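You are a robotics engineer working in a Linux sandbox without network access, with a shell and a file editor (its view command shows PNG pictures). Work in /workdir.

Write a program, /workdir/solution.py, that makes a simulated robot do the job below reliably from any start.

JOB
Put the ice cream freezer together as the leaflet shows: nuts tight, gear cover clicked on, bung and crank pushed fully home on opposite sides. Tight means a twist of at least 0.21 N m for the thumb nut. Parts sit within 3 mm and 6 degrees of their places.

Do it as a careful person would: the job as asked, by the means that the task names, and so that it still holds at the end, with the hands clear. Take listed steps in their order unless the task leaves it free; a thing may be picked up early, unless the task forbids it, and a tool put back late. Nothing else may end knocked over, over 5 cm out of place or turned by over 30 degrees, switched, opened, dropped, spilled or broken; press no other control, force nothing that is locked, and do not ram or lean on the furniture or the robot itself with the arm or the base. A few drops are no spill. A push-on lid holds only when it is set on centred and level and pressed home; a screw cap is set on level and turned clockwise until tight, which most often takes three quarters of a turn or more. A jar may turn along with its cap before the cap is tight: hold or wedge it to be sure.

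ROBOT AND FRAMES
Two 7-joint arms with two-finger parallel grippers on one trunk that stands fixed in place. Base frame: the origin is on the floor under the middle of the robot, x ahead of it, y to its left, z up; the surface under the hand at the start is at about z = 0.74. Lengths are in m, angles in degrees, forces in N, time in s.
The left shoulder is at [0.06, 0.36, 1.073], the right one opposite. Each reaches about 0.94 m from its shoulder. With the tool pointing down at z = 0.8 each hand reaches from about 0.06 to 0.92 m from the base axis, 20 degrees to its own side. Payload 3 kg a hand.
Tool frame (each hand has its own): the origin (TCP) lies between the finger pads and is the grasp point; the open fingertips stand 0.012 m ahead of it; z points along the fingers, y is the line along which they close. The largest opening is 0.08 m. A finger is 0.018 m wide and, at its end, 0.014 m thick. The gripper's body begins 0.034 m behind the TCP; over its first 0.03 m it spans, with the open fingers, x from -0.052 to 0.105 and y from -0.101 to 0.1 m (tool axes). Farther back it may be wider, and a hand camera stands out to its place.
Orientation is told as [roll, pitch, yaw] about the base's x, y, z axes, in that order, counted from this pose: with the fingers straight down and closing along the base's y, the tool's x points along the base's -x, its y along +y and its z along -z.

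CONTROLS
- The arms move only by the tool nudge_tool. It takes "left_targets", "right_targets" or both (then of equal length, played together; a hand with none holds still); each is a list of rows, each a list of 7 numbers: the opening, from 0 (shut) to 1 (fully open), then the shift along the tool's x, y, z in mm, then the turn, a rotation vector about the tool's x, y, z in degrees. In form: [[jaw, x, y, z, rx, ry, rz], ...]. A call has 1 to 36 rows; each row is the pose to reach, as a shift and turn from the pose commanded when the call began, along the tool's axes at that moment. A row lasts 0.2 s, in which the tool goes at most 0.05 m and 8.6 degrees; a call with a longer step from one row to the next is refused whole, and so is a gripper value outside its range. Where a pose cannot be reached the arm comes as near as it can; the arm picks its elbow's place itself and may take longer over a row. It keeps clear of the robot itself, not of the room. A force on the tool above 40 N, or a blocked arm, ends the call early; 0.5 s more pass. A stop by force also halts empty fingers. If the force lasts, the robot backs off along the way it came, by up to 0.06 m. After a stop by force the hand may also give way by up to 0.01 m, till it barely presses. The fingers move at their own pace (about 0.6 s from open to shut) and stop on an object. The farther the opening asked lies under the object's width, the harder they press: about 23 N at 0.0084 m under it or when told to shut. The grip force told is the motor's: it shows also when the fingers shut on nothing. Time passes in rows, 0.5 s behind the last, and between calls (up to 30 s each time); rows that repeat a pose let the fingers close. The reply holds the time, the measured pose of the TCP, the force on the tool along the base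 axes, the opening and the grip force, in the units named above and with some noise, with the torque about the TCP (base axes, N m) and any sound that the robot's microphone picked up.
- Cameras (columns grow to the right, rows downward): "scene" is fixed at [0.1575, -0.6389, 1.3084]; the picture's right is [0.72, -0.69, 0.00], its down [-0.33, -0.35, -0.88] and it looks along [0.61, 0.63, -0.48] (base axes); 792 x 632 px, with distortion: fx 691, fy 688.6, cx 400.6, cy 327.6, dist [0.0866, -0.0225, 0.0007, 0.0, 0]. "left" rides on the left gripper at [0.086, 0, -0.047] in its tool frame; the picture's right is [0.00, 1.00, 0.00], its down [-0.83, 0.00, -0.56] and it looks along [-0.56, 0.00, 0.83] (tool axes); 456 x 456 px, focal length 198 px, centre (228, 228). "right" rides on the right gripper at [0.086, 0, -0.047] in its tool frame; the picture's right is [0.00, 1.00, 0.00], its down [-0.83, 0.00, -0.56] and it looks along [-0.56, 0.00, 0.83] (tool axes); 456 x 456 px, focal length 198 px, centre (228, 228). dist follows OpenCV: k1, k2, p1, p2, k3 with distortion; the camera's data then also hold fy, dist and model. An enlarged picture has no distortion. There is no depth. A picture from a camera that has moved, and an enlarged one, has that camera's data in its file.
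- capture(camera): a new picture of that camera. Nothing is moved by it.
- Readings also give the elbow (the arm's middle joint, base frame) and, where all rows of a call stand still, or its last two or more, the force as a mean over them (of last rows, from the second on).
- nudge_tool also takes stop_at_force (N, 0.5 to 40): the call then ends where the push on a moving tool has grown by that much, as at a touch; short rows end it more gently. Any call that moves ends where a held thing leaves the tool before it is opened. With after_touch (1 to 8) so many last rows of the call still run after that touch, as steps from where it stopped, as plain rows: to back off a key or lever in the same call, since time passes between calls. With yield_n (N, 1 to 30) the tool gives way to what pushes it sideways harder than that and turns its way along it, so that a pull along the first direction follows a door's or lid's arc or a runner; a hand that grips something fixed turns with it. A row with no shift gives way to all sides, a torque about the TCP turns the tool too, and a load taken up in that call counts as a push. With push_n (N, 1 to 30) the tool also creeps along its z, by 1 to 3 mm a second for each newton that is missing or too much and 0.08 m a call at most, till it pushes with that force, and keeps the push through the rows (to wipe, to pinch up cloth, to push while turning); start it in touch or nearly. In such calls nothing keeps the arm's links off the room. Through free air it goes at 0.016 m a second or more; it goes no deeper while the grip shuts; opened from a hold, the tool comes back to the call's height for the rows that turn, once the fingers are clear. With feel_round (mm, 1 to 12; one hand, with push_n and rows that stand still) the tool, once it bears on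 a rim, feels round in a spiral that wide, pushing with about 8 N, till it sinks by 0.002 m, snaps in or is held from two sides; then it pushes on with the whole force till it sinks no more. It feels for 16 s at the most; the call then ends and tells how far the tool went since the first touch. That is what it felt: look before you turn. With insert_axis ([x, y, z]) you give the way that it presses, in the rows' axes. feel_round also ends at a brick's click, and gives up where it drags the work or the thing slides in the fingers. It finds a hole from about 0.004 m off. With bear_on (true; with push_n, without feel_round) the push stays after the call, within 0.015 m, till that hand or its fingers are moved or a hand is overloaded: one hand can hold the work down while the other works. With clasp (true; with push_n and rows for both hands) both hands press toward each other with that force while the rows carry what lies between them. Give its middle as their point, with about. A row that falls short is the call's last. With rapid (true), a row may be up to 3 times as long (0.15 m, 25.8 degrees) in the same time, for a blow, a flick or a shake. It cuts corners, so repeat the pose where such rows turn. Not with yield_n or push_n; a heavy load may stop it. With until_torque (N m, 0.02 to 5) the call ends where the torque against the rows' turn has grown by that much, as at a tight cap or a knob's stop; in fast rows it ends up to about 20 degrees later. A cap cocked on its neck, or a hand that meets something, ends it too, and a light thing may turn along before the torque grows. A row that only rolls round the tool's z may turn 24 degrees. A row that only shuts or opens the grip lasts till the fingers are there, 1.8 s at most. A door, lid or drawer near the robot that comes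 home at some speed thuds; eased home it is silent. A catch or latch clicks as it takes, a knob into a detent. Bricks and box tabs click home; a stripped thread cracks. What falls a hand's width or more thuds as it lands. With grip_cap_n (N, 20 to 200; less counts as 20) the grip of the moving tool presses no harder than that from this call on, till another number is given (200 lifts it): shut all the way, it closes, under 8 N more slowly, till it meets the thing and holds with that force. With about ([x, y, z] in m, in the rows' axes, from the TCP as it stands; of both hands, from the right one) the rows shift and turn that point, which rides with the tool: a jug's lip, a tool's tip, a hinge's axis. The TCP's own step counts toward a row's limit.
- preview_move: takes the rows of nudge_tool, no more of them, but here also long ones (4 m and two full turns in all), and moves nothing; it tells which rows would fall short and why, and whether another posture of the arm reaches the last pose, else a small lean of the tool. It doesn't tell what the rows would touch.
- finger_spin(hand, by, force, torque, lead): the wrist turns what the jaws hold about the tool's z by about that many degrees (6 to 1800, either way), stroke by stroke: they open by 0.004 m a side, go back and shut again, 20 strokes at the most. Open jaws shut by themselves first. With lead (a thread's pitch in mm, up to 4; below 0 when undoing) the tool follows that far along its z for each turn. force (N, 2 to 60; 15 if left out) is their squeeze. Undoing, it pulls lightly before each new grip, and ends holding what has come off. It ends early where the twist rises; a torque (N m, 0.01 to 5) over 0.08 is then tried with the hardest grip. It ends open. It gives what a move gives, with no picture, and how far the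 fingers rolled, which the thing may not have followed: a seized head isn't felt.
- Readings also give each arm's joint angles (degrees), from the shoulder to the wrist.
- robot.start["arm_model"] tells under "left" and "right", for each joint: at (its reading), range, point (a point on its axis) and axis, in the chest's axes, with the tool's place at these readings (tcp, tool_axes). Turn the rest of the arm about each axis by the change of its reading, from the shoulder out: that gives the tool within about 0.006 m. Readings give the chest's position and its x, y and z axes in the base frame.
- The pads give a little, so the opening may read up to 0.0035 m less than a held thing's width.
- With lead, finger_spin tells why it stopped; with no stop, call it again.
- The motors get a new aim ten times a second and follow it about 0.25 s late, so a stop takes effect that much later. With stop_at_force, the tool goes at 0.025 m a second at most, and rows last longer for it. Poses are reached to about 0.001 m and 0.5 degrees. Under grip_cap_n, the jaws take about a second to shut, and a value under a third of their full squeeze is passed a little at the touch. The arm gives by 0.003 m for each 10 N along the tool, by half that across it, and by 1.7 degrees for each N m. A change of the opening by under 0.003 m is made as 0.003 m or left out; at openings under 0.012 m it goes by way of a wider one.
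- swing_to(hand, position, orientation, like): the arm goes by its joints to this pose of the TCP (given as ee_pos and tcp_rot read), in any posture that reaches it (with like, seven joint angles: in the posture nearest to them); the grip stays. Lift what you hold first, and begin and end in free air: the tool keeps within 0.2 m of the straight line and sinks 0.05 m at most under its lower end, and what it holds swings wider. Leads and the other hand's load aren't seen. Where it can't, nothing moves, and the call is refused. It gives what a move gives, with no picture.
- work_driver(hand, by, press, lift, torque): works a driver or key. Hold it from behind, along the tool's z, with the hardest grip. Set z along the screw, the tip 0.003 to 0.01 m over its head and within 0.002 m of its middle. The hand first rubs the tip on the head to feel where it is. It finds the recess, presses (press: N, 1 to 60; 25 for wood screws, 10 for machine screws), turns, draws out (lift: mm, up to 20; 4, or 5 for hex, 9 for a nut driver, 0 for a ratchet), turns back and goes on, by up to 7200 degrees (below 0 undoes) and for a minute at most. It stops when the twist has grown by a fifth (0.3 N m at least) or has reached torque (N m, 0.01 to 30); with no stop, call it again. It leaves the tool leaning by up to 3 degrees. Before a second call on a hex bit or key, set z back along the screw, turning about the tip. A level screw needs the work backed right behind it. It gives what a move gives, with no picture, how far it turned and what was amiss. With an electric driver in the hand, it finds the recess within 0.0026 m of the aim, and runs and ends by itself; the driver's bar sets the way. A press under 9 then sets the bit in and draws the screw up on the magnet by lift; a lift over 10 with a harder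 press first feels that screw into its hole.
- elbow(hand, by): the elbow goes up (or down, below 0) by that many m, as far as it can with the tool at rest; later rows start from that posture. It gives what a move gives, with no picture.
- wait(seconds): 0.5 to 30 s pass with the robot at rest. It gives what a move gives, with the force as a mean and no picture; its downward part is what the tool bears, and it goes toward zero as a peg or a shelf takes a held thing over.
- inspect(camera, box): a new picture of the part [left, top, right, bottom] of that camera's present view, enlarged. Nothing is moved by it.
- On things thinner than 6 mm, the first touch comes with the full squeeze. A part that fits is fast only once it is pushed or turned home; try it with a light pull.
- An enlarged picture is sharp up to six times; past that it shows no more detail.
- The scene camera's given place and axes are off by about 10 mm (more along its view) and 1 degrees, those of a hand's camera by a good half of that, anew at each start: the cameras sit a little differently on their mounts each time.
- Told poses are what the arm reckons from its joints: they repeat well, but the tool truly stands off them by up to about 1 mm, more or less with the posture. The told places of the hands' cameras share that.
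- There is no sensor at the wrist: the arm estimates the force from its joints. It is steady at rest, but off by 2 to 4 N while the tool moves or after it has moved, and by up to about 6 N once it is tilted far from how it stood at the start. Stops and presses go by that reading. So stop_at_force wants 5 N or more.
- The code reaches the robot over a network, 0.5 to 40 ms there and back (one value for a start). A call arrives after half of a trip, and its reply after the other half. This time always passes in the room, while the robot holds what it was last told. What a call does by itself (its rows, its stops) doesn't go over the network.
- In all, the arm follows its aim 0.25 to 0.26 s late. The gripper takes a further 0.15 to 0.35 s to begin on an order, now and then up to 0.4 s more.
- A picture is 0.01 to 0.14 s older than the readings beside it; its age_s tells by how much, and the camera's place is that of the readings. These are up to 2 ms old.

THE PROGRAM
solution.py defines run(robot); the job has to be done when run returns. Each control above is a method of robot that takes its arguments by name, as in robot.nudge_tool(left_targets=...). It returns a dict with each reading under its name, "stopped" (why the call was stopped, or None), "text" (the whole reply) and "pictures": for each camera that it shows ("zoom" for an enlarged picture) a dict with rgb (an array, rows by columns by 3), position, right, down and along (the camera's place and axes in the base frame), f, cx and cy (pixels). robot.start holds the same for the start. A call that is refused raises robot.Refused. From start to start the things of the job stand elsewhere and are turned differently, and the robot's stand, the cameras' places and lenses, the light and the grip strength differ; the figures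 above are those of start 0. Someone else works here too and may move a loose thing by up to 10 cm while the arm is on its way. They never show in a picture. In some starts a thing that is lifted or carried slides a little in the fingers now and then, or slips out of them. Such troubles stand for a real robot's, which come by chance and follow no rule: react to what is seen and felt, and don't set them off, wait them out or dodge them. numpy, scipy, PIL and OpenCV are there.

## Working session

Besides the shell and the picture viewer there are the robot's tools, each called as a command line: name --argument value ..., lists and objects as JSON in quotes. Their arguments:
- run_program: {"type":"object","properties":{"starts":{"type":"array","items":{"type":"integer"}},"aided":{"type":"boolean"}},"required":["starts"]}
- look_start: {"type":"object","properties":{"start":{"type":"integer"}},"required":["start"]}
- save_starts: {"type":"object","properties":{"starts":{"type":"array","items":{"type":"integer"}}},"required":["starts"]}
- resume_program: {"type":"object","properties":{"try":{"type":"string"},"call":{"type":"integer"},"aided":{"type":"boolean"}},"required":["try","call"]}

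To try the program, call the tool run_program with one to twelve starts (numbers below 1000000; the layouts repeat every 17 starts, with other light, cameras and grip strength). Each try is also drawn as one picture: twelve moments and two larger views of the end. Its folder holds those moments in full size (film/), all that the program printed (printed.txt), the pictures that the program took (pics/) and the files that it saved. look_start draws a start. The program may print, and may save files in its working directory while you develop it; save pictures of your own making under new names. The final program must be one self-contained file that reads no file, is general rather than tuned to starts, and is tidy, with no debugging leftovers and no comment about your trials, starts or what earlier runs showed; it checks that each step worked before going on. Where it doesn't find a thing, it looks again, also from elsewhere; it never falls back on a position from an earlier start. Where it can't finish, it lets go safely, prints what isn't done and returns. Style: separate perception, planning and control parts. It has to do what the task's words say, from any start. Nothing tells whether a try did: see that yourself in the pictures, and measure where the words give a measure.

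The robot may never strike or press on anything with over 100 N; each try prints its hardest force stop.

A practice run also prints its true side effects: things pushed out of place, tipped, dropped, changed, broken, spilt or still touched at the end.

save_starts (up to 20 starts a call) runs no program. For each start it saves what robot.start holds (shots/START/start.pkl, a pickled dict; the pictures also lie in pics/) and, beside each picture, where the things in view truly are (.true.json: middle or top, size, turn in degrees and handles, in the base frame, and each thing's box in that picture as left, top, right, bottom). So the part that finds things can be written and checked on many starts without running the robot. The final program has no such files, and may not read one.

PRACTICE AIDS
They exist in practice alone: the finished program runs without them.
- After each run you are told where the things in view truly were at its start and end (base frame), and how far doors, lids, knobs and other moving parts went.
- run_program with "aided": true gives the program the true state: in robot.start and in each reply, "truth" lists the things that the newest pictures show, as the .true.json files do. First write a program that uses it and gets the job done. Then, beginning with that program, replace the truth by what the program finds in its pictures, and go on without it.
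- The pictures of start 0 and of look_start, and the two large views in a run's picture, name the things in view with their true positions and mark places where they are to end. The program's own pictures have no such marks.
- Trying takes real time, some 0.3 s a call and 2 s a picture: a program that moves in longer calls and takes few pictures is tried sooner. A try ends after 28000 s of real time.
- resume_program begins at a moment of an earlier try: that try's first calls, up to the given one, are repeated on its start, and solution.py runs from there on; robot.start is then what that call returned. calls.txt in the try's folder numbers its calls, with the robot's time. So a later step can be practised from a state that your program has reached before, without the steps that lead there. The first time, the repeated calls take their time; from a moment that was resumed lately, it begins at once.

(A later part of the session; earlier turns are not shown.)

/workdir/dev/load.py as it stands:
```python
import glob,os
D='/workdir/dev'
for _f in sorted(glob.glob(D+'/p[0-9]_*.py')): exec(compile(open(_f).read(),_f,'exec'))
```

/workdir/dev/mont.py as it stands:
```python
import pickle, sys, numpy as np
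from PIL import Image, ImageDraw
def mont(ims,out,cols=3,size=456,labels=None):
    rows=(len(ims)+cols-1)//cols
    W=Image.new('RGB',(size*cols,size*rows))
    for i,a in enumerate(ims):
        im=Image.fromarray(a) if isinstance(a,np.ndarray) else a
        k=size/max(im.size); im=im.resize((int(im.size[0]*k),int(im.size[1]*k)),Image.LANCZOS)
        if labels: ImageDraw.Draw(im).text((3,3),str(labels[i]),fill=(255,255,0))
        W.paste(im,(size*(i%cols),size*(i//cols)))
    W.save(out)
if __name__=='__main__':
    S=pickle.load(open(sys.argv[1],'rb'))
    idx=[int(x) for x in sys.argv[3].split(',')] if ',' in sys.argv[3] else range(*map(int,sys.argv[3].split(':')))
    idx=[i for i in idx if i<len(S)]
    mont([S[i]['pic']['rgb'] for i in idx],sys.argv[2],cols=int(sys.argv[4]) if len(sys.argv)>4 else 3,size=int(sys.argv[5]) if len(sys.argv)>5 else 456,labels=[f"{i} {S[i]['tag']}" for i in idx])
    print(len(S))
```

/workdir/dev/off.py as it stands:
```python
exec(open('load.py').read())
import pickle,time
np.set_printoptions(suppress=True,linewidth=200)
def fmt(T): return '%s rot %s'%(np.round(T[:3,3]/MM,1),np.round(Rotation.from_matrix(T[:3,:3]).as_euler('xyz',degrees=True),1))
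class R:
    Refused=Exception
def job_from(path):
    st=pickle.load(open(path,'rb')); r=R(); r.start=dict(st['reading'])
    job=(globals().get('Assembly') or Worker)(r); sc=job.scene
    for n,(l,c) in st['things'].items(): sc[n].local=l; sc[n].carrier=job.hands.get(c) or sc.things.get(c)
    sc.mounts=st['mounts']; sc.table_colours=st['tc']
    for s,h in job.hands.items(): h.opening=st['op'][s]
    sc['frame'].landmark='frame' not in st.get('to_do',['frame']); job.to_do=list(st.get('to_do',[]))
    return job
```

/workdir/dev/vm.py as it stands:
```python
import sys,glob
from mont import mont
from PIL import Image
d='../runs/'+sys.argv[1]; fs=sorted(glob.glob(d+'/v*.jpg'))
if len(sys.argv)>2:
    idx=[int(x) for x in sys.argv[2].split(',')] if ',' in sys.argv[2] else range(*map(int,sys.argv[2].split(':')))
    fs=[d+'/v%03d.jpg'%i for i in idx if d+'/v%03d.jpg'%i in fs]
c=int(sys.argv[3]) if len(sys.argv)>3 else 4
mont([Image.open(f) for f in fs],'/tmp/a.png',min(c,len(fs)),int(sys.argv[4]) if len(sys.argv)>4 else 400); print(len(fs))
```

View /tmp/a.png

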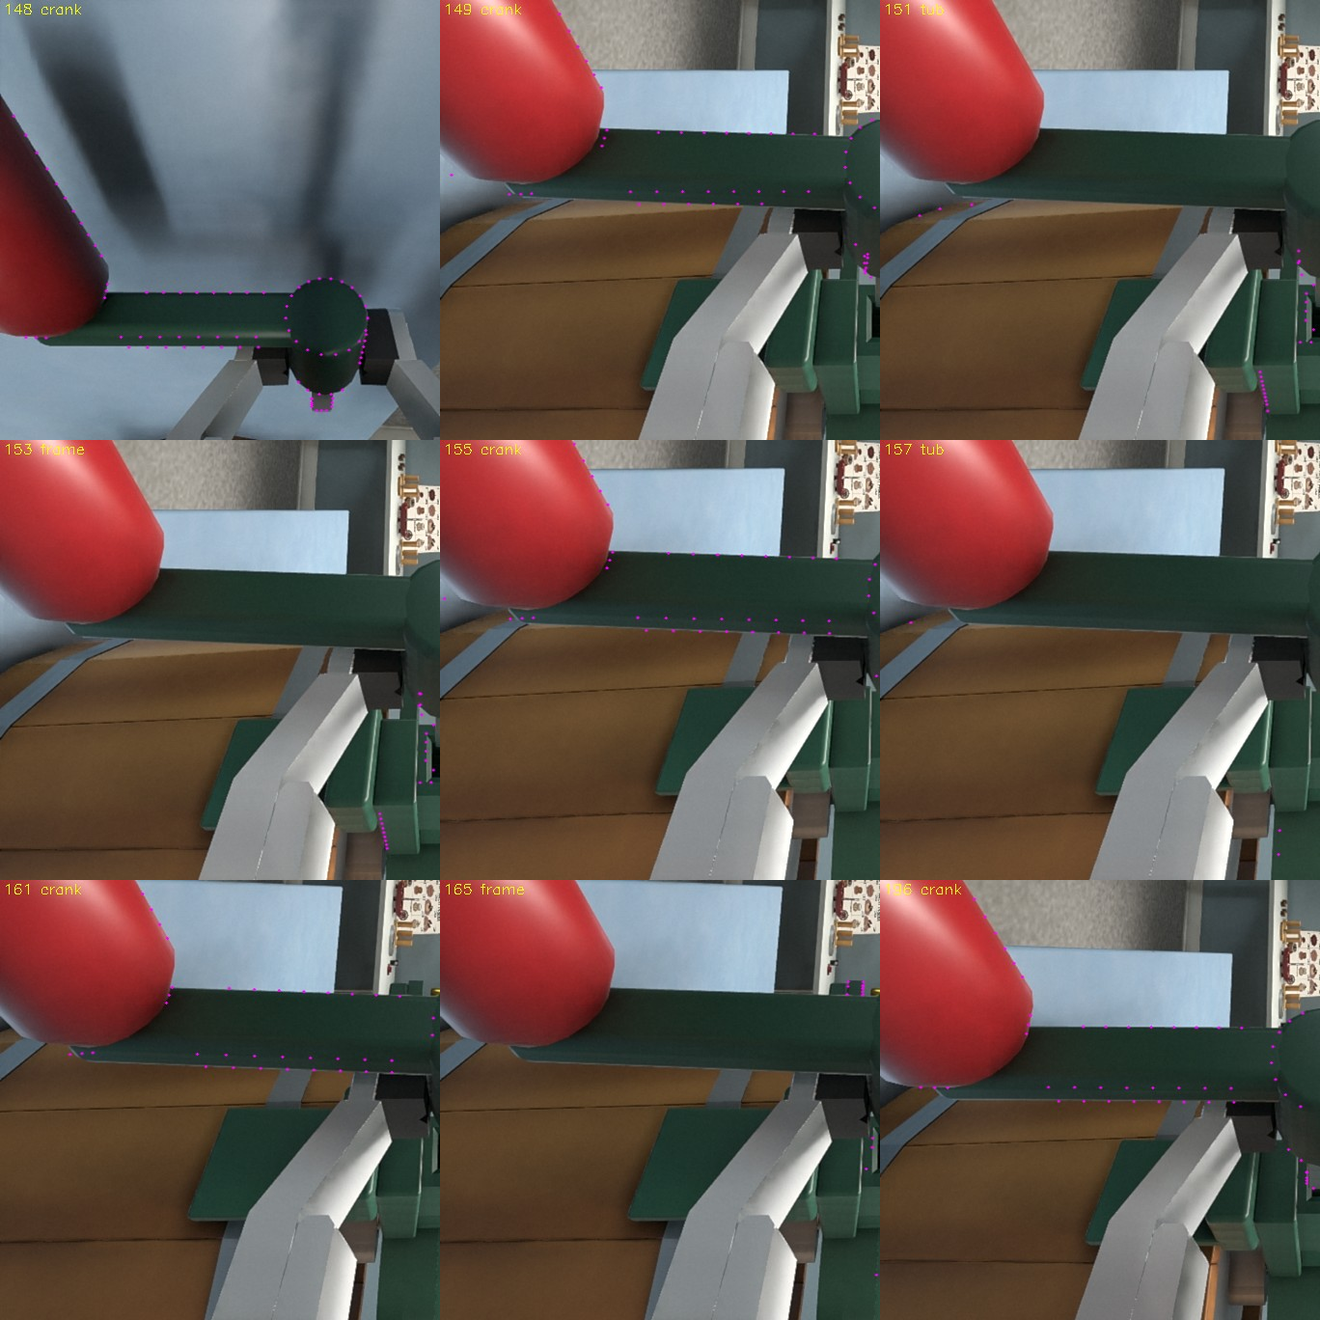

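```bash
cd /workdir/dev; sed -n 1,420p p3_perception.py
```

```text
# ----------------------------------------------------------------------------
# Perception: finds the parts in the hand cameras' pictures by colour and edges
# ----------------------------------------------------------------------------

SIDES = ("left", "right")
TABLE = 0.74
TABLE_FRONT, FARTHEST, GRID_STEP = 0.52, 0.965, 4 * MM
TABLE_GRID = np.moveaxis(np.mgrid[TABLE_FRONT:1.1:GRID_STEP, -0.53:0.73:GRID_STEP], 0, -1)
CAMERA = pose((0.086, 0, -0.047), np.c_[Y, unit((-0.827, 0, -0.562)), unit((-0.562, 0, 0.827))])
CAMERA_SIZE, CAMERA_FOCAL = 456, 198.0
MOUNT_SPREAD = np.array([5 * MM] * 3 + [0.01] * 3)
ARM_SPREAD = 0.4 * MM
CHANCE = 0.3
COLOURS = ("wood", "brass", "green", "red", "steel", "dark")


def spread(xy=0.0, z=0.0, tilt=0.0, yaw=0.0):
    """How far a pose may be off, given in mm and degrees."""
    return np.r_[np.broadcast_to(xy, 2) * MM, z * MM, np.radians(np.broadcast_to(tilt, 2)), np.radians(yaw)] + 1e-6


def lattice(one_way, other_way, reach):
    """Shifts along two directions, 2 mm apart."""
    ticks = np.arange(-reach, reach + MM, 2 * MM)
    return np.array([a * one_way + b * other_way for a in ticks for b in ticks])


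def ramp(value, low, high):
    return np.clip((value - low) / (high - low), 0, 1)


def summits(evidence, count, least, spacing):
    """The places of the table's grid with the most evidence, at least that far apart."""
    found = []
    while len(found) < count and evidence.max() > least:
        found.append(TABLE_GRID[np.unravel_index(evidence.argmax(), evidence.shape)])
        evidence = evidence * (np.linalg.norm(TABLE_GRID - found[-1], axis=2) >= spacing)
    return found


@dataclass(eq=False)
class Thing:
    """A part and what is known of its place. It rests on its carrier: the table, a hand or a part.

    It looks the same after a turn by its period (0: any turn). Its mark is a patch of plain colour
    to search for. It usually lies in its rest; after a fall it may lie turned by one of its tumbles.
    The edges of a landmark help to place its carrier.
    """

    name: str
    shape: Shape
    period: float = 0
    mark: tuple = (0, 0, 0)
    mark_radius: float = 0
    mark_colour: str = ""
    tumbles: tuple = ()
    rest: np.ndarray = field(default_factory=pose)
    landmark: bool = False
    carrier: object = None
    local: np.ndarray = None

    @property
    def known(self):
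        return self.local is not None and getattr(self.carrier, "known", True)

    @property
    def pose(self):
        return self.local if self.carrier is None else self.carrier.pose @ self.local

    @property
    def position(self):
        return self.pose[:3, 3]

    @property
    def spot(self):
        """Where its mark is."""
        return apply(self.pose, np.array(self.mark) * MM)

    @property
    def outline(self):
        return apply(self.pose, np.vstack(self.shape.hulls()))

    @property
    def yaw(self):
        return heading(self.pose @ inverse(self.rest))

    @property
    def rests(self):
        corners = np.vstack(self.shape.hulls())
        return [self.rest] + [moved(turned, -apply(turned, corners)[:, 2].min() * Z) for turned in self.tumbles]

    @property
    def tumbled(self):
        """Whether it lies loose, but not in its usual rest on the table."""
        base = self.pose @ inverse(self.rest)
        return self.carrier is None and (lean(base) > 4 or abs(base[2, 3] - TABLE) > 3 * MM)

    @property
    def holder(self):
        """The side of the hand that holds it, if any."""
        return getattr(self.carrier, "side", None)

    @property
    def kind(self):
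        return self.name.split()[-1]

    def put(self, where, carrier=None):
        self.carrier = carrier
        self.local = where if carrier is None else inverse(carrier.pose) @ where

    def lying(self, x, y, yaw, rest=None):
        """Its pose on the table, with its mark at x, y."""
        rest = self.rest if rest is None else rest
        mark = apply(rest, np.array(self.mark) * MM)
        return flat(x, y, TABLE, yaw) @ shift(-mark[0], -mark[1]) @ rest


def make_things():
    def tipped(*angles, spins=(0,)):
        return tuple(turn(Y, angle) @ turn(Z, spin) for angle in angles for spin in spins)

    things = [
        Thing("tub", tub_shape(), 360, (0, 0, 120), 70, "wood"),
        Thing("frame", frame_shape(), 360, (0, 0, 12), 34, "green", tipped(176)),
        Thing("cover", cover_shape(), 0, (0, 0, 22), 30, "green", tipped(128, 180)),
        Thing("crank", crank_shape(), 360, (60, 0, -72), 12, "red", (turn(X, -90),), shift(z=12 * MM) @ turn(X, 90)),
        Thing("block", block_shape(), 90, (0, 0, 21), 42, "wood"),
        Thing("dasher", dasher_shape(), 180, (0, 0, 66), 30, "wood", tipped(90, spins=range(0, 180, 30)), shift(z=4 * MM)),
        Thing("can", can_shape(), 0, (0, 0, 140), 40, "dark", tipped(90)),
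        Thing("lid", lid_shape(), 0, (0, 0, 12), 46, "steel", tipped(155, 180)),
        Thing("gear", gear_shape(), 90, (0, 0, 8), 26, "brass", tipped(133, spins=(0, 45)) + tipped(180)),
        Thing("bung", bung_shape(), 360, (-4, 0, 16), 11, "wood", tipped(-90)),
        Thing("first nut", nut_shape(), 0, (0, 0, 13), 12, "brass", tipped(90, 180)),
        Thing("second nut", nut_shape(), 0, (0, 0, 13), 12, "brass", tipped(90, 180)),
    ]
    for name, side in (("first stud", 1), ("second stud", -1)):
        things.append(Thing(name, stud_shape(), landmark=True, carrier=things[0], local=shift(y=side * STUD_SPAN * MM)))
    return {thing.name: thing for thing in things}


@dataclass(eq=False)
class Stance:
    """Where the hands stood for some pictures, and how far the camera's arm was truly off."""

    side: str
    tools: dict
    gaps: dict
    offset: np.ndarray = field(default_factory=lambda: np.zeros(3))


class View:
    """One picture, with its colour and edge maps."""

    def __init__(self, picture, stance):
        self.stance, self.side = stance, stance.side
        self.rgb = np.asarray(picture["rgb"])
        axes = Rotation.from_matrix(np.c_[picture["right"], picture["down"], picture["along"]]).as_matrix()
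        self.told = pose(picture["position"], axes)
        self.focal, self.centre = picture["f"], np.array([picture["cx"], picture["cy"]]) - 0.5
        self.size = np.array(self.rgb.shape[1::-1])
        self.image = cv2.GaussianBlur(16 * np.sqrt(self.rgb.astype(np.float32) + 4), (0, 0), 0.8)
        self.noise = float(np.median(np.linalg.norm(self.image[::3, 2::3] - self.image[::3, :-2:3], axis=2))) / 2
        self.table_colour = None
        self._colours, self._edges, self._reduced = None, None, {}

    def reduced(self, factor):
        """The same picture with fewer pixels."""
        if factor <= 1:
            return self
        if factor not in self._reduced:
            size = self.size // factor
            rgb = cv2.resize(self.rgb[:size[1] * factor, :size[0] * factor], size, interpolation=cv2.INTER_AREA)
            cx, cy = (self.centre + 0.5) / factor
            right, down, along, position = self.told[:3].T
            view = View(dict(rgb=rgb, right=right, down=down, along=along, position=position,
                             f=self.focal / factor, cx=cx, cy=cy), self.stance)
            view.table_colour, view.noise = self.table_colour, self.noise
            self._reduced[factor] = view
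        return self._reduced[factor]

    def logs(self):
        """Red against green, blue against green, and brightness."""
        v = np.log(cv2.GaussianBlur(self.rgb.astype(np.float32), (0, 0), 0.7) + 6)
        return np.dstack([v[..., 0] - v[..., 1], v[..., 2] - v[..., 1], v.max(2)])

    def colour(self, name):
        if self._colours is None:
            logs = self.logs()
            a, b = logs[..., 0] - self.table_colour[0], logs[..., 1] - self.table_colour[1]
            bare = (abs(a) < 0.04) & (abs(b) < 0.04)
            light = logs[..., 2] - (np.median(logs[..., 2][bare]) if bare.mean() > 0.05 else self.table_colour[2])
            red = ramp(a + b, 0.3, 0.55)
            grey = ramp(a - b, 0.04, 0.1) * (1 - ramp(a - b, 0.3, 0.45)) * ramp(a, -0.04, 0.0)
            maps = {
                "wood": ramp(a, 0.08, 0.16) * ramp(-b, 0.1, 0.2) * (1 - ramp(-a - b, 0.25, 0.45)) * (1 - red),
                "brass": ramp(a, -0.02, 0.06) * ramp(-b, 0.15, 0.3) * ramp(-a - b, 0.08, 0.22),
                "green": ramp(-a, 0.02, 0.12) * ramp(-b, 0.05, 0.13),
                "red": red,
                "steel": grey * ramp(light, -0.45, -0.15),
                "dark": grey * ramp(-light, 0.1, 0.45),
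            }
            maps["brass"] = np.maximum(maps["brass"], 0.5 * ramp(self.rgb[..., :2].min(2), 235, 250))
            self._colours = {key: (255 * value).astype(np.uint8) for key, value in maps.items()}
        return self._colours[name]

    def edge_maps(self):
        """How strong an edge runs near each pixel, for eight directions of its normal."""
        if self._edges is None:
            gx, gy = (cv2.Sobel(self.image, cv2.CV_32F, i, 1 - i, scale=1 / 8) for i in (1, 0))
            xx, xy, yy = (gx * gx).sum(2), (gx * gy).sum(2), (gy * gy).sum(2)
            angles = np.arange(8) * np.pi / 8
            along = [np.sqrt(np.maximum(c * c * xx + 2 * c * s * xy + s * s * yy, 0))
                     for c, s in zip(np.cos(angles), np.sin(angles))]
            maps = [np.sqrt(ramp(along[k] - along[k - 4], 1.5 * self.noise, 1.5 * self.noise + 14)) for k in range(8)]
            self._edges = np.array([cv2.GaussianBlur(255 * m, (0, 0), 1.2) for m in maps]).astype(np.uint8)
        return self._edges

    def pixels(self, local):
        return local[..., :2] / np.maximum(local[..., 2:], 1e-3) * self.focal + self.centre

    def inside(self, uv, margin=3):
        return ((uv >= margin) & (uv < self.size - 1 - margin)).all(-1)

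    def lookup(self, uv):
        at = np.clip(np.rint(uv), 0, self.size - 1).astype(int)
        return at[..., 1], at[..., 0]


@dataclass
class Edges:
    """The edges of one part as measured in one picture."""

    thing: Thing
    view: View
    points: np.ndarray
    pixels: np.ndarray
    normals: np.ndarray
    found: np.ndarray
    scale: float


class Scene:
    """What is known of all parts and of the cameras' true places on the hands."""

    def __init__(self):
        self.things = make_things()
        self.mounts = {side: np.zeros(6) for side in SIDES}
        self.table_colours = {}

    def __getitem__(self, name):
        return self.things[name]

    def known(self, but=()):
        return [thing for thing in self.things.values() if thing.known and thing not in but]

    def pieces(self, thing):
        """The part and what it carries, each with its pose in the part's frame."""
        carried = {other: other.local for other in self.things.values() if other.carrier is thing}
        return {thing: np.eye(4), **carried}

    def view(self, picture, stance):
        view = View(picture, stance)
        if view.side not in self.table_colours:
            grid = np.mgrid[0.55:0.9:0.005, -0.5:0.7:0.005].reshape(2, -1).T
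            uv = self.project(view, np.c_[grid, np.full(len(grid), TABLE)])
            samples = view.logs()[view.lookup(uv[view.inside(uv) & (uv[:, 1] < 0.6 * view.size[1])])]
            self.table_colours[view.side] = np.median(samples, axis=0)
        view.table_colour = self.table_colours[view.side]
        return view

    def camera(self, view):
        return moved(view.told @ twist(self.mounts[view.side]), view.stance.offset)

    def project(self, view, points):
        return view.pixels(apply(inverse(self.camera(view)), points))

    def tool(self, view, side):
        tool = view.stance.tools[side]
        return moved(tool, view.stance.offset) if side == view.side else tool

    def pose_in(self, view, thing):
        return self.tool(view, thing.holder) @ thing.local if thing.holder else thing.pose

    def solids(self, view, but=()):
        found = [(thing.shape, self.pose_in(view, thing)) for thing in self.known(but)]
        for side in SIDES:
            found.append((hand_shape(round(view.stance.gaps[side], 3), side != view.side), self.tool(view, side)))
        return found

    def visible(self, view, thing, where, points):
        """Which of the part's points show in the picture when it stands there."""
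        eye, world = self.camera(view)[:3, 3], apply(where, points)
        seen = view.inside(self.project(view, world))
        pieces = self.pieces(thing)
        for shape, at in [(piece.shape, where @ local) for piece, local in pieces.items()] + self.solids(view, pieces):
            if seen.any():
                back = inverse(at)
                seen[seen] = ~shape.hides(apply(back, world[seen]), apply(back, eye))
        return seen

    def edge_points(self, view, thing, where):
        eye, found = self.camera(view)[:3, 3], []
        for piece, local in self.pieces(thing).items():
            if piece is thing or piece.landmark:
                points, tangents = piece.shape.edges(apply(inverse(where @ local), eye))
                found.append((apply(local, points), tangents @ local[:3, :3].T))
        points, tangents = map(np.vstack, zip(*found))
        seen = self.visible(view, thing, where, points)
        return points[seen], tangents[seen]

    def face_points(self, view, thing, where):
        points, normals, colours = thing.shape.skin()
        toward = unit(apply(inverse(where), self.camera(view)[:3, 3]) - points)
        facing = np.random.RandomState(0).permutation(np.flatnonzero((toward * normals).sum(1) > 0.3))
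        chosen = np.concatenate([facing[colours[facing] == name][:150] for name in COLOURS])
        chosen = chosen[self.visible(view, thing, where, points[chosen])]
        return points[chosen], colours[chosen]

    def normals(self, view, where, points, tangents):
        uv = self.project(view, apply(where, points))
        along = unit(self.project(view, apply(where, points + 0.1 * MM * tangents)) - uv)
        return uv, np.c_[-along[:, 1], along[:, 0]]

    def scale(self, view, point):
        """Pixels to the metre at that point."""
        return view.focal / max(apply(inverse(self.camera(view)), point)[2], 0.02)

    # Searching

    def uncovered(self, view, thing):
        """Where in the picture no other part and no hand is."""
        free = np.ones(view.rgb.shape[:2], np.uint8)
        for shape, at in self.solids(view, but=[thing]):
            for corners in shape.hulls():
                local = apply(inverse(self.camera(view)) @ at, corners)
                if (local[:, 2] > 0.01).sum() > 2:
                    cv2.fillConvexPoly(free, cv2.convexHull(view.pixels(local[local[:, 2] > 0.01]).astype(np.int32)), 0)
        return free

    def table_map(self, thing, views, height, cue):
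        """The mean of a cue from the pictures at each point of the table's grid, at that height."""
        points = np.dstack([TABLE_GRID, np.full(TABLE_GRID.shape[:2], TABLE + height)])
        total = weight = 0.0
        for view in views:
            uv, free = self.project(view, points), self.uncovered(view, thing)
            usable = view.inside(uv) * free[view.lookup(uv)]
            total, weight = total + usable * cue(view, free)[view.lookup(uv)], weight + usable
        return total / (weight + 0.3)

    def seeds(self, thing, views, count):
        """The places on the table that best show the colour of the part's mark."""
        height, radius = apply(thing.rest, np.array(thing.mark) * MM)[2], thing.mark_radius * MM / GRID_STEP
        colour = self.table_map(thing, views, height, lambda view, _: view.colour(thing.mark_colour) / 255)
        blob = cv2.GaussianBlur(colour, (0, 0), 0.6 * radius) - 0.5 * cv2.GaussianBlur(colour, (0, 0), 1.6 * radius)
        return summits(blob * (TABLE_GRID[..., 0] < FARTHEST), count, 0.03, max(thing.mark_radius, 18) * MM)

    def suspects(self, thing, views, near):
        """The places where a lost part is likeliest to lie: there crisp edges run all ways that no other part explains."""
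        def corners(view, free):
            crisp = ramp(view.edge_maps() / 255, 0.6, 0.85) * cv2.erode(free, np.ones((9, 9), np.uint8))
            near_by = np.array([cv2.GaussianBlur(edges, (0, 0), 0.4 * thing.mark_radius) for edges in crisp])
            return np.minimum(near_by[:4], near_by[4:]).mean(0)

        radius = thing.mark_radius * MM
        evidence = self.table_map(thing, views, radius / 2, corners) * (TABLE_GRID[..., 0] < FARTHEST)
        evidence = cv2.GaussianBlur(evidence, (0, 0), 0.8 * radius / GRID_STEP, borderType=cv2.BORDER_CONSTANT)
        nearness = 1 / (1 + (np.linalg.norm(TABLE_GRID - near, axis=2) / 0.3) ** 2)
        return summits(evidence * nearness, 2, 0.003, thing.shape.ball()[1] + 0.02)

    def match(self, thing, views, where, offsets):
        """How well edges and colours fit the part there, for each of the shifts."""
        total, weight = np.zeros(len(offsets)), 0.0
        for view in views:
            view = view.reduced(round(self.scale(view, apply(where, thing.shape.ball()[0])) / 900))
            points, tangents = self.edge_points(view, thing, where)
            if len(points) < 12:
                continue
            normals = self.normals(view, where, points, tangents)[1]
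            bins = np.rint(np.arctan2(normals[:, 1], normals[:, 0]) * 8 / np.pi).astype(int) % 8
            rows, columns = view.lookup(self.project(view, apply(where, points) + offsets[:, None]))
            score = view.edge_maps()[bins, rows, columns].mean(1) / 255
            faces, colours = self.face_points(view, thing, where)
            rows, columns = view.lookup(self.project(view, apply(where, faces) + offsets[:, None]))
            for name in set(colours):
                chosen = colours == name
                score += 0.5 * view.colour(name)[rows[:, chosen], columns[:, chosen]].sum(1) / 255 / len(faces)
            share = len(points) * min(self.scale(view, where[:3, 3]), 1500)
            total, weight = total + share * score, weight + share
        return total / (weight + 1e-9)

    def best_near(self, thing, views, place, reach, yaws, rest=None):
        """The best place and yaw on the table for the part, with its mark within reach of that place."""
        ticks = np.linspace(-reach, reach, 2 * int(np.clip(reach / (2.5 * MM), 2, 20)) + 1)
        offsets = np.array([(x, y, 0) for x in ticks for y in ticks])
        scores = np.array([self.match(thing, views, thing.lying(*place, yaw, rest), offsets) for yaw in yaws])
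        i, k = np.unravel_index(scores.argmax(), scores.shape)
        return place + offsets[k, :2], yaws[i]

    def search_near(self, thing, views, place, reach=10 * MM, rest=None):
        period = thing.period if rest is None or abs(rest[2, 2]) > 0.99 else 360
        reach = max(0.5 * thing.mark_radius * MM, reach)
        place, yaw = self.best_near(thing, views, place, reach, np.arange(0, period or 1, 10), rest)
        place, yaw = self.best_near(thing, views, place, 6 * MM, yaw + np.arange(-6, 7, 2) if period else [0], rest)
        return thing.lying(*place, yaw, rest)

    def find(self, thing, views, last_seen=None):
        """Searches the whole table for the part, first round where it was last seen; tells whether it was found."""
        thing.put(None)
        best, best_score, places = None, 0.76, self.seeds(thing, views, 6)
        if last_seen is not None:
            showing = self.best_views(views, last_seen[:3, 3], 3)
            places.insert(0, self.best_near(thing, showing, last_seen[:2, 3], 0.11, [heading(last_seen)])[0])
        for place in places:
            where = self.search_near(thing, self.best_views(views, np.r_[place, TABLE], 3), place)
            thing.put(where)
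            self.fit({thing: self.on_table(thing)}, views, (3, 2, 1))
            if thing.name == "tub":
                self.count_staves(views)
```

```bash
cd /workdir/dev; sed -n 420,720p p3_perception.py
```

```text
                self.count_staves(views)
                self.fit({thing: self.on_table(thing)}, views, (3, 2, 1))
            edges, colour = self.agreement(thing, views)
            if edges > 0.4 and colour > 0.4 and edges + 0.5 * colour > best_score:
                best, best_score = thing.pose, edges + 0.5 * colour
            thing.put(None)
            if best_score > 1.0:
                break
        thing.put(best)
        return thing.known

    def count_staves(self, views):
        """Turns the tub by whole staves till its lugs and its spout fit best."""
        tub = self["tub"]
        turns = [tub.pose @ turn(Z, 22.5 * k) for k in range(16)]
        tub.put(max(turns, key=lambda where: self.match(tub, views, where, np.zeros((1, 3)))[0]))

    def find_dasher(self, views):
        """Looks for the dasher upright in its block."""
        dasher, block = self["dasher"], self["block"]
        dasher.put(None)
        if block.known:
            views = self.best_views(views, block.position + 0.1 * Z, 3)
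            dasher.put(self.search_near(dasher, views, block.position[:2]), block)
            self.fit({dasher: spread(xy=1, yaw=10)}, views, (3, 2, 1))
            if self.agreement(dasher, views)[0] < 0.35:
                dasher.put(None)
        return dasher.known

    def swap_wings(self, views):
        """Takes the dasher's steel wings for its wooden ones if the colours fit better so; tells whether it did."""
        dasher = self["dasher"]
        before, colour = dasher.local, self.agreement(dasher, views)[1]
        dasher.local = before @ turn(Z, 90)
        if self.agreement(dasher, views)[1] < colour + 0.05:
            dasher.local = before
        return dasher.local is not before

    def identify(self, thing, views, place):
        """Finds out from close pictures whether and how the part lies near that place."""
        found, (centre, radius) = [], thing.shape.ball()
        reach = 0.5 * (radius + np.linalg.norm(centre - np.array(thing.mark) * MM))
        for rest in thing.rests:
            thing.put(self.search_near(thing, views, place, reach, rest))
            self.fit({thing: spread(xy=10, z=6, tilt=8, yaw=15)}, views, (4, 3, 2, 1.5, 1, 0.7))
            hits, count = self.edge_hits(thing, views)
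            sunk = ramp(TABLE - thing.outline[:, 2].min(), 2 * MM, 5 * MM)
            found.append(((1 - sunk) * hits - 0.55 * count, thing.pose))
        thing.put(max(found, key=lambda option: option[0])[1])
        if not thing.tumbled:
            thing.put(thing.lying(*thing.spot[:2], thing.yaw))
        if not self.shows(thing, views):
            thing.put(None)
        return thing.known

    def confirm(self, thing, views, reach=8 * MM, angle=12):
        """Measures a part on the table anew; tells whether it still lies about where it was."""
        before, rest = thing.pose, moved(thing.pose, -TABLE * Z)
        yaws = np.arange(-angle, angle + 1, 4) if thing.period or thing.tumbled else [0]
        place, yaw = self.best_near(thing, views, thing.spot[:2], reach, yaws, rest)
        thing.put(thing.lying(*place, yaw, rest), thing.carrier)
        self.fit({thing: self.on_table(thing)}, views, (4, 2.5, 1.5, 0.8), arm_spread=1e-6)
        if not self.shows(thing, views):
            thing.put(before, thing.carrier)
            return False
        return True

    def track(self, thing, views, freedom, turns=(), offsets=np.zeros((1, 3)), enough=0.85):
        """Measures a part near its pose; tells whether it shows there.

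        Where too few of its edges fit, the best of these other poses and shifts take over if they fit clearly better.
        """
        def refit(where):
            thing.put(where, thing.carrier)
            self.fit({thing: freedom}, views, (3, 2, 1, 0.6), arm_spread=1e-6)
            hits, count = self.edge_hits(thing, views)
            return hits - CHANCE * count, hits > enough * count > 0, thing.pose

        before = thing.pose
        support, sure, best = refit(before)
        if turns and not sure:
            support = 1.12 * max(support, 0) + 3
            scores = np.array([self.match(thing, views, where, offsets) for where in turns])
            for i in np.argsort(-scores.max(1))[:3]:
                other, sure, where = refit(moved(turns[i], offsets[scores[i].argmax()]))
                if other > support:
                    support, best = other, where
        thing.put(best, thing.carrier)
        if not self.shows(thing, views):
            thing.put(before, thing.carrier)
            return False
        return True

    def track_tub(self, views, reach):
        """Measures the tub, which may have slid that far."""
        tub = self["tub"]
        tub.put(tub.lying(*tub.position[:2], tub.yaw))
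        if not reach:
            return self.track(tub, views, spread(xy=1.5, z=1, tilt=0.3, yaw=0.7))
        turns = [tub.pose @ turn(Z, angle) for angle in np.linspace(-500, 500, 9) * reach]
        freedom = spread(xy=3, z=1, tilt=0.3, yaw=2)
        return self.track(tub, views, freedom, turns, lattice(X, Y, reach), 0.8) and self.agreement(tub, views)[0] > 0.58

    def track_load(self, thing, views):
        """Measures how a part sits between the fingers, where it may have slid or swung."""
        tool = thing.carrier.pose
        turns = [tool @ turn(Y, angle) @ thing.local for angle in range(-30, 31, 6)]
        freedom = spread(xy=(1.5, 0.5), z=1.0, tilt=(1.0, 3.0), yaw=2.0)
        return self.track(thing, views, freedom, turns, lattice(tool[:3, 0], tool[:3, 2], 12 * MM))

    def track_fitted(self, thing, views, way=None):
        """Measures a part on the tub: across its seat and, if its way in is given, along that."""
        freedom = spread(xy=1.5, z=0.3, yaw=3 if thing.period else 0)
        if way is None:
            return self.track(thing, views, freedom)
        freedom[:3] += 2 * MM * abs(way)
        turns = [thing.pose @ turn(Z, angle) for angle in (range(-42, 45, 6) if 0 < thing.period < 360 else [0])]
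        across = lattice(*np.linalg.svd([way])[2][1:], 2 * MM)
        return self.track(thing, views, freedom, turns, np.vstack([across + depth * MM * way for depth in np.arange(-30, 3, 1.5)]))

    def shows(self, thing, views):
        edges, colour = self.agreement(thing, views)
        return edges > 0.65 or (edges > 0.5 and colour > 0.3)

    def best_views(self, views, point, count):
        showing = [view for view in views if view.inside(self.project(view, point), 12)]
        return sorted(showing, key=lambda view: -self.scale(view, point))[:count]

    @staticmethod
    def on_table(thing):
        return spread(xy=10, yaw=15 if thing.period or thing.tumbled else 0)

    # Fitting

    def measure(self, view, thing, reach):
        """Finds the part's edges in the picture, at most this many mm from where they are expected."""
        where = self.pose_in(view, thing)
        points, tangents = self.edge_points(view, thing, where)
        if len(points) < 6:
            return None
        uv, normals = self.normals(view, where, points, tangents)
        scale = self.scale(view, apply(where, points.mean(0)))
        span = int(max(2, reach * MM * scale)) + 1
        steps = np.arange(-span - 1, span + 2)
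        profile = 0
        for aside in range(-2, 3):
            at = uv[:, None] + steps[None, :, None] * normals[:, None] + aside * normals[:, None, ::-1] * (1, -1)
            profile = profile + cv2.remap(view.image, at.astype(np.float32), None, cv2.INTER_LINEAR,
                                          borderMode=cv2.BORDER_REPLICATE) / 5
        slope, steps = np.linalg.norm(profile[:, 2:] - profile[:, :-2], axis=2) / 2, steps[2:-2]
        before, here, after = slope[:, :-2], slope[:, 1:-1], slope[:, 2:]
        peak = (here > before) & (here >= after) & (here > 0.7 + 1.5 * view.noise)
        merit = peak * np.sqrt(here) * np.exp(-0.5 * (steps / (0.6 * span)) ** 2)
        at = np.arange(len(points)), merit.argmax(1)
        fine = np.clip(0.5 * (before[at] - after[at]) / (before[at] - 2 * here[at] + after[at] - 1e-6), -0.5, 0.5)
        return Edges(thing, view, points, uv + (steps[at[1]] + fine)[:, None] * normals, normals, merit[at] > 0, scale)

    def misses(self, edges):
        """How far the model's edges lie from the measured ones, in m."""
        world = apply(self.pose_in(edges.view, edges.thing), edges.points)
        return ((self.project(edges.view, world) - edges.pixels) * edges.normals).sum(1) / edges.scale

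    def fit(self, spreads, views, reaches, calibrate=False, arm_spread=ARM_SPREAD):
        """Moves the parts, within their spreads, onto their edges in the pictures.

        A held part moves in its hand's frame. With calibrate, the cameras' mounts are fitted too.
        """
        things, stances = list(spreads), list(dict.fromkeys(view.stance for view in views))
        columns = {thing: 12 + 6 * i + np.arange(6) for i, thing in enumerate(things)}
        columns.update({stance: 12 + 6 * len(things) + 3 * i + np.arange(3) for i, stance in enumerate(stances)})
        columns.update({side: 6 * i + np.arange(6) for i, side in enumerate(SIDES)})
        mount_spread = MOUNT_SPREAD if calibrate else [1e-7] * 6
        prior = np.diag(np.concatenate([mount_spread, mount_spread, *spreads.values(), [arm_spread] * 3 * len(stances)]) ** -2.0)
        gone = np.concatenate([np.zeros(12 + 6 * len(things))] + [stance.offset for stance in stances])
        for reach in reaches:
            measured = [edges for view in views for thing in things if (edges := self.measure(view, thing, reach))]
            for loosening in (3.0, 1.5, 1.0):
                weight, pull = prior.copy(), -prior @ gone
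                for edges in measured:
                    used, jacobian = self.jacobian(edges, columns)
                    miss = self.misses(edges)
                    grain = max(0.15 * MM, 0.4 / edges.scale)
                    trust = edges.found / (1 + (miss / loosening / max(1.5 * grain, reach * MM / 3)) ** 2) ** 2
                    trust /= grain ** 2 * (2 + len(miss) / 30)
                    weight[np.ix_(used, used)] += jacobian.T @ (jacobian * trust[:, None])
                    pull[used] -= jacobian.T @ (trust * miss)
                step = np.linalg.solve(weight, pull)
                gone += step
                for side in SIDES:
                    self.mounts[side] = self.mounts[side] + calibrate * step[columns[side]]
                for stance in stances:
                    stance.offset = stance.offset + step[columns[stance]]
                for thing in things:
                    if thing.holder:
                        thing.local = twist(step[columns[thing]]) @ thing.local
                    else:
                        at = pose(thing.position)
                        thing.put(at @ twist(step[columns[thing]]) @ inverse(at) @ thing.pose, thing.carrier)

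    def jacobian(self, edges, columns):
        view, thing = edges.view, edges.thing
        camera, where = self.camera(view), self.pose_in(view, thing)
        world = apply(where, edges.points)
        local = apply(inverse(camera), world)
        across = np.c_[edges.normals, -(edges.normals * local[:, :2]).sum(1) / local[:, 2]]
        across *= view.focal / local[:, 2:] / edges.scale
        way = across @ camera[:3, :3].T
        pivot = self.tool(view, thing.holder) if thing.holder else pose(where[:3, 3])
        jacobian = np.c_[way @ pivot[:3, :3], np.cross(world - pivot[:3, 3], way) @ pivot[:3, :3],
                         -across, -np.cross(local, across), -way * (thing.holder != view.side)]
        return np.r_[columns[thing], columns[view.side], columns[view.stance]], jacobian

    def edge_hits(self, thing, views):
        """How many points of the part's edges the pictures bear out, and how many show; far ones count less."""
        hits = count = 0.0
        for view in views:
            if edges := self.measure(view, thing, 1.0):
                near = abs(self.misses(edges)) < max(0.6 * MM, 0.9 / edges.scale)
                weight = min(edges.scale / 2000, 1)
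                hits, count = hits + weight * (edges.found & near).sum(), count + weight * len(near)
        return hits, count

    def face_hits(self, thing, views):
        """The same for the colours of its faces."""
        hits = count = 0.0
        for view in views:
            where = self.pose_in(view, thing)
            faces, colours = self.face_points(view, thing, where)
            rows, columns = view.lookup(self.project(view, apply(where, faces)))
            weight = min(self.scale(view, apply(where, thing.shape.ball()[0])) / 2000, 1)
            hits += weight * sum(view.colour(name)[row, column] / 255 for name, row, column in zip(colours, rows, columns))
            count += weight * len(faces)
        return hits, count

    def agreement(self, thing, views):
        """The shares of the part's edges and of its faces that the pictures bear out."""
        return tuple(hits / (count + 2.5) for hits, count in (self.edge_hits(thing, views), self.face_hits(thing, views)))

    def align(self, things, views):
        """Shifts each stance till its pictures fit the parts best."""
        offsets = lattice(X, Y, 10 * MM)
        for stance in dict.fromkeys(view.stance for view in views):
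            own = [view for view in views if view.stance is stance]
            scores = sum(self.match(thing, own, thing.pose, offsets) for thing in things)
            stance.offset = stance.offset - offsets[scores.argmax()]

    def calibrate(self, things, views):
        """Learns where the cameras truly sit from parts seen in several stances; tells whether all pictures agree."""
        spreads = {thing: self.on_table(thing) for thing in things}
        for _ in range(3):
            self.align(things, views)
            self.fit(spreads, views, (3, 2, 1), arm_spread=5 * MM)
            self.fit(spreads, views, (2, 2, 2, 1, 1, 0.7), calibrate=True)
            counts = [np.sum([self.edge_hits(thing, [view]) for thing in things], axis=0) for view in views]
            if all(hits >= 0.58 * count for hits, count in counts):
                return True
        return False

    def find_tub(self, views):
        """Finds the tub and a first guess of the cameras' mounts; tells whether it was found."""
        tub = self["tub"]
        tub.put(None)
        for place in self.seeds(tub, views, 3):
            self.mounts = {side: np.zeros(6) for side in SIDES}
            for view in views:
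                view.stance.offset = np.zeros(3)
            if not (showing := self.best_views(views, np.r_[place, TABLE + 0.12], 12)):
                continue
            stances = {view.stance: [other for other in showing if other.stance is view.stance] for view in showing}
            poses = [self.search_near(tub, group[:1], place) for group in stances.values()]
            yaws = np.array([heading(where) for where in poses])
            agreeing = abs(wrap(yaws[:, None] - yaws)) < 10
            yaw = yaws[agreeing.sum(1).argmax()]
            places = np.array([self.best_near(tub, group[:1], place, 30 * MM, [yaw])[0] for group in stances.values()])
            tub.put(flat(*np.median(places, axis=0), TABLE, yaw))
            for stance, seen_at in zip(stances, places):
                stance.offset = np.r_[tub.position[:2] - seen_at, 0]
            spreads = {tub: self.on_table(tub)}
            self.fit(spreads, showing, (6, 4, 3, 2), arm_spread=10 * MM)
            self.count_staves(showing)
            self.fit(spreads, showing, (3, 2, 1), calibrate=True)
            if min(self.agreement(tub, showing)) >= 0.4:
                return True
            tub.put(None)
        return False


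def box_round(points, margin=8 * MM):
    """The square of a hand camera's view that holds these points (in its frame); None if none shows."""
    points = points[points[:, 2] > 0.03]
    uv = points[:, :2] / points[:, 2:] * CAMERA_FOCAL + CAMERA_SIZE / 2
    if not ((uv > 0) & (uv < CAMERA_SIZE)).all(1).any():
        return None
    low, high = np.clip(uv.min(0), 0, CAMERA_SIZE), np.clip(uv.max(0), 0, CAMERA_SIZE)
    half = int(np.clip((high - low).max() / 2 + CAMERA_FOCAL * margin / points[:, 2].mean(), CAMERA_SIZE / 12, CAMERA_SIZE / 2))
    middle = np.clip(np.rint((low + high) / 2), half, CAMERA_SIZE - half)
    return [*(middle - half), *(middle + half)]
```

```bash
cd /workdir/dev; python3 vm.py 047_start101 150,156,162,197 2 660
```

```text
4
```

View /tmp/a.png

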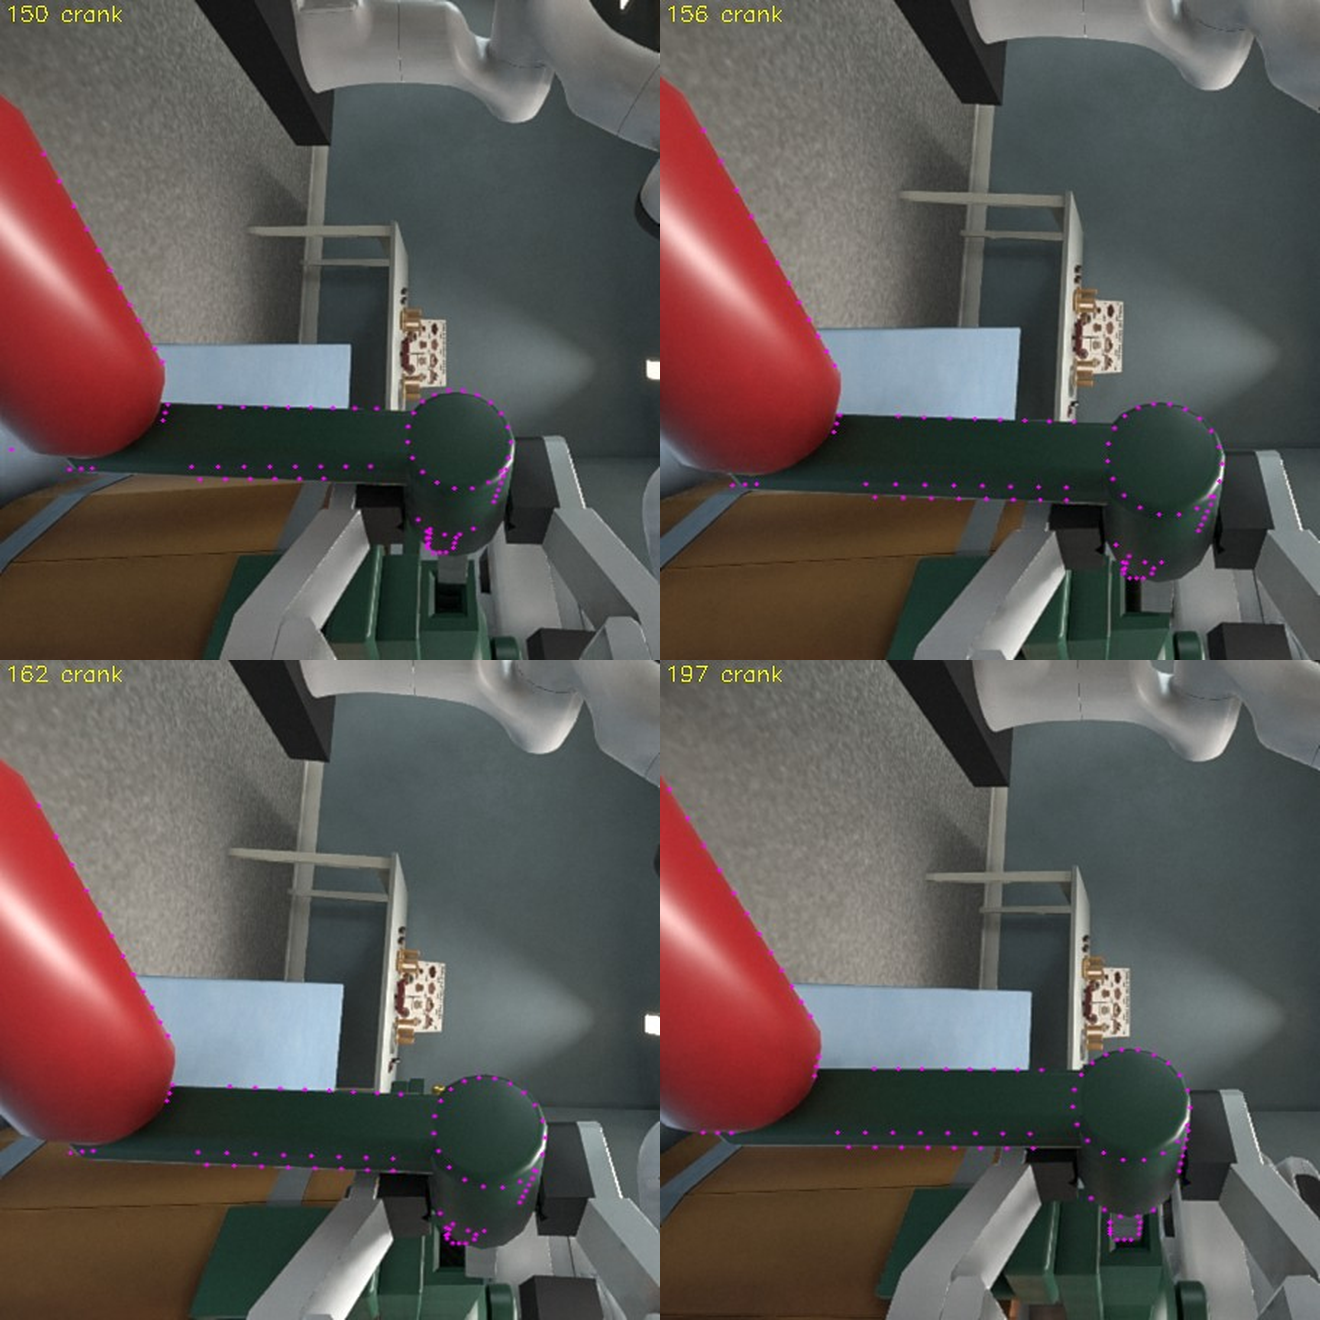

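```bash
cd /workdir/dev; cat t13.py; cat vw.py; ls ../runs/047_start101/pics | grep -E '^(52[6-9]|53[0-9]|540)' | tr '\n' ' '; ls ../runs/047_start101/*.pkl | xargs -n1 basename | tr '\n' ' '
```

```text
exec(open('off.py').read())
import json,re,sys,os
from PIL import Image
def pic_view(d,sc,call,side,gap):
    """the picture taken by that call"""
    names=[l.split()[-1] for l in open(d+'calls.txt') if l[0].isdigit()]
    k=sum(n in('inspect','capture') for n in names[:call])
    files=sorted((f for f in glob.glob(d+'pics/*.json') if 'true' not in f and not os.path.basename(f).startswith('000')),key=lambda f:int(os.path.basename(f).split('_')[0]))
    f=files[k-1]; p=json.load(open(f)); p['rgb']=np.array(Image.open(f[:-4]+'png').convert('RGB'))
    return f,p
def view_at(d,sc,call,side,gap):
    f,p=pic_view(d,sc,call,side,gap)
    ls=[l for l in open(d+'log.txt') if re.match(r'\d+ (nudge_tool|elbow) '+side,l) and int(l.split()[0])<call]
    m=re.search(r'-> \[(.*?)\] \[(.*?)\]',ls[-1]); pos,rot=[np.array(g.split(','),float) for g in m.groups()]
    tool=tool_pose(pos,*rot[::-1])
    return sc.view(p,Stance(side,{side:tool,other_side(side):PARKED[other_side(side)]},{side:gap,other_side(side):.06}))
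if __name__=='__main__':
  for d in sorted(glob.glob('../runs/04[24]_start*/')):
    L=open(d+'log.txt').read().split('\n'); ii=[i for i,l in enumerate(L) if re.match('#  agree dasher.*block',l)]
    if not ii: continue
    i=ii[0]; prev=[l for l in L[:i] if re.match(r'\d+ ',l)][-1]; call=int(prev.split()[0])+1; side=prev.split()[2]
    job=job_from(glob.glob(d+'ck_dasher_*')[0]); sc=job.scene; t=sc['dasher']; v=[view_at(d,sc,call,side,.03)]
    start=t.pose; out=[]
    for a in (0,90):
        t.put(start@turn(Z,a),t.carrier); sc.confirm(t,v); out+=list(sc.agreement(t,v))+[sc.match(t,v,t.pose,np.zeros((1,3)))[0]]
    print(d[-12:],np.round(out,2))
import sys; sys.path.insert(0,'/workdir/dev')
# offline access to saved views
exec(open('load.py').read())
import pickle,sys,types,time
np.set_printoptions(suppress=True,linewidth=200)
def fmt(T): return 'None' if T is None else '%s rot %s'%(np.round(T[:3,3]/MM,1),np.round(Rotation.from_matrix(T[:3,:3]).as_euler('xyz',degrees=True),1))
def load_views(path):
    d=pickle.load(open(path if path.startswith('/') else '../runs/'+path,'rb')); st=d['state']; sc=Scene()
    hands={s:types.SimpleNamespace(side=s,pose=tool_pose(st['reading'][s+'_ee_pos'],*st['reading'][s+'_tcp_rot'][::-1])) for s in SIDES}
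    for n,(l,c) in st['things'].items(): sc[n].local=l; sc[n].carrier=hands.get(c) or sc.things.get(c)
    sc.mounts=st['mounts']; sc.table_colours=st['tc']; stances={}; views=[]
    for pic,side,tools,gaps,key in d['views']:
        views.append(sc.view(pic,stances.setdefault(key,Stance(side,tools,gaps))))
    return sc,views,d
def overlay(sc,view,things,k=1):
    im=cv2.resize(view.rgb,None,fx=k,fy=k,interpolation=cv2.INTER_CUBIC).copy()
    for t in things:
        if not t.known: continue
        w=sc.pose_in(view,t); P=sc.edge_points(view,t,w)[0]
        for u in sc.project(view,apply(w,P)): cv2.circle(im,tuple(int(x) for x in ((u+.5)*k-.5)*16),14*k,(255,0,255),-1,cv2.LINE_AA,4)
    return im
def sheet(ims,cols=4,size=400,path='/tmp/a.png'):
    from mont import mont; from PIL import Image
    mont([Image.fromarray(i) for i in ims],path,min(cols,len(ims)),size)
def ring_map(sc,views,wheres,rs,zs):
    out=np.zeros((len(zs),len(rs))); a=np.arange(90)*2*np.pi/90; c,s=np.cos(a),np.sin(a)
    for v,w in zip(views,wheres):
        gx,gy=(cv2.Sobel(v.image,cv2.CV_32F,i,1-i,scale=1/8) for i in (1,0))
        for i,z in enumerate(zs):
            P=np.stack([rs[:,None]*c,rs[:,None]*s,0*rs[:,None]*c+z],-1)*MM; T=np.broadcast_to(np.stack([-s,c,0*a],-1),P.shape)
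            uv,n=sc.normals(v,w,P.reshape(-1,3),T.reshape(-1,3)); m=uv.reshape(len(rs),90,2).astype(np.float32); n=n.reshape(len(rs),90,2)
            X_,Y_=(cv2.remap(g,m,None,cv2.INTER_LINEAR) for g in (gx,gy))
            al=np.linalg.norm(X_*n[...,:1]+Y_*n[...,1:],axis=-1); ac=np.linalg.norm(X_*n[...,1:]-Y_*n[...,:1],axis=-1)
            out[i]+=np.sqrt(np.maximum(al-ac,0)).mean(1)/len(views)
    return out
def peaks(M,rs,zs,n=12):
    from scipy.ndimage import maximum_filter
    ii=np.argwhere((M==maximum_filter(M,size=(9,7)))); ii=sorted(ii,key=lambda p:-M[tuple(p)])[:n]
    return [(round(float(rs[j]),1),round(float(zs[i]),1),round(float(M[i,j]),2)) for i,j in ii]
529_zoom.json 529_zoom.png 537_zoom.json 537_zoom.png 540_zoom.json 540_zoom.png ck_bung_20.pkl ck_can_116.pkl ck_cover_481.pkl ck_crank_510.pkl ck_crank_562.pkl ck_crank_588.pkl ck_dasher_156.pkl ck_firstnut_239.pkl ck_firstnut_246.pkl ck_frame_211.pkl ck_gear_449.pkl ck_lid_181.pkl ck_recover_242.pkl ck_recover_557.pkl ck_recover_585.pkl ck_recover_686.pkl ck_secondnut_341.pkl views_id_256.pkl views_id_600.pkl views_su_250.pkl views_su_595.pkl 
```

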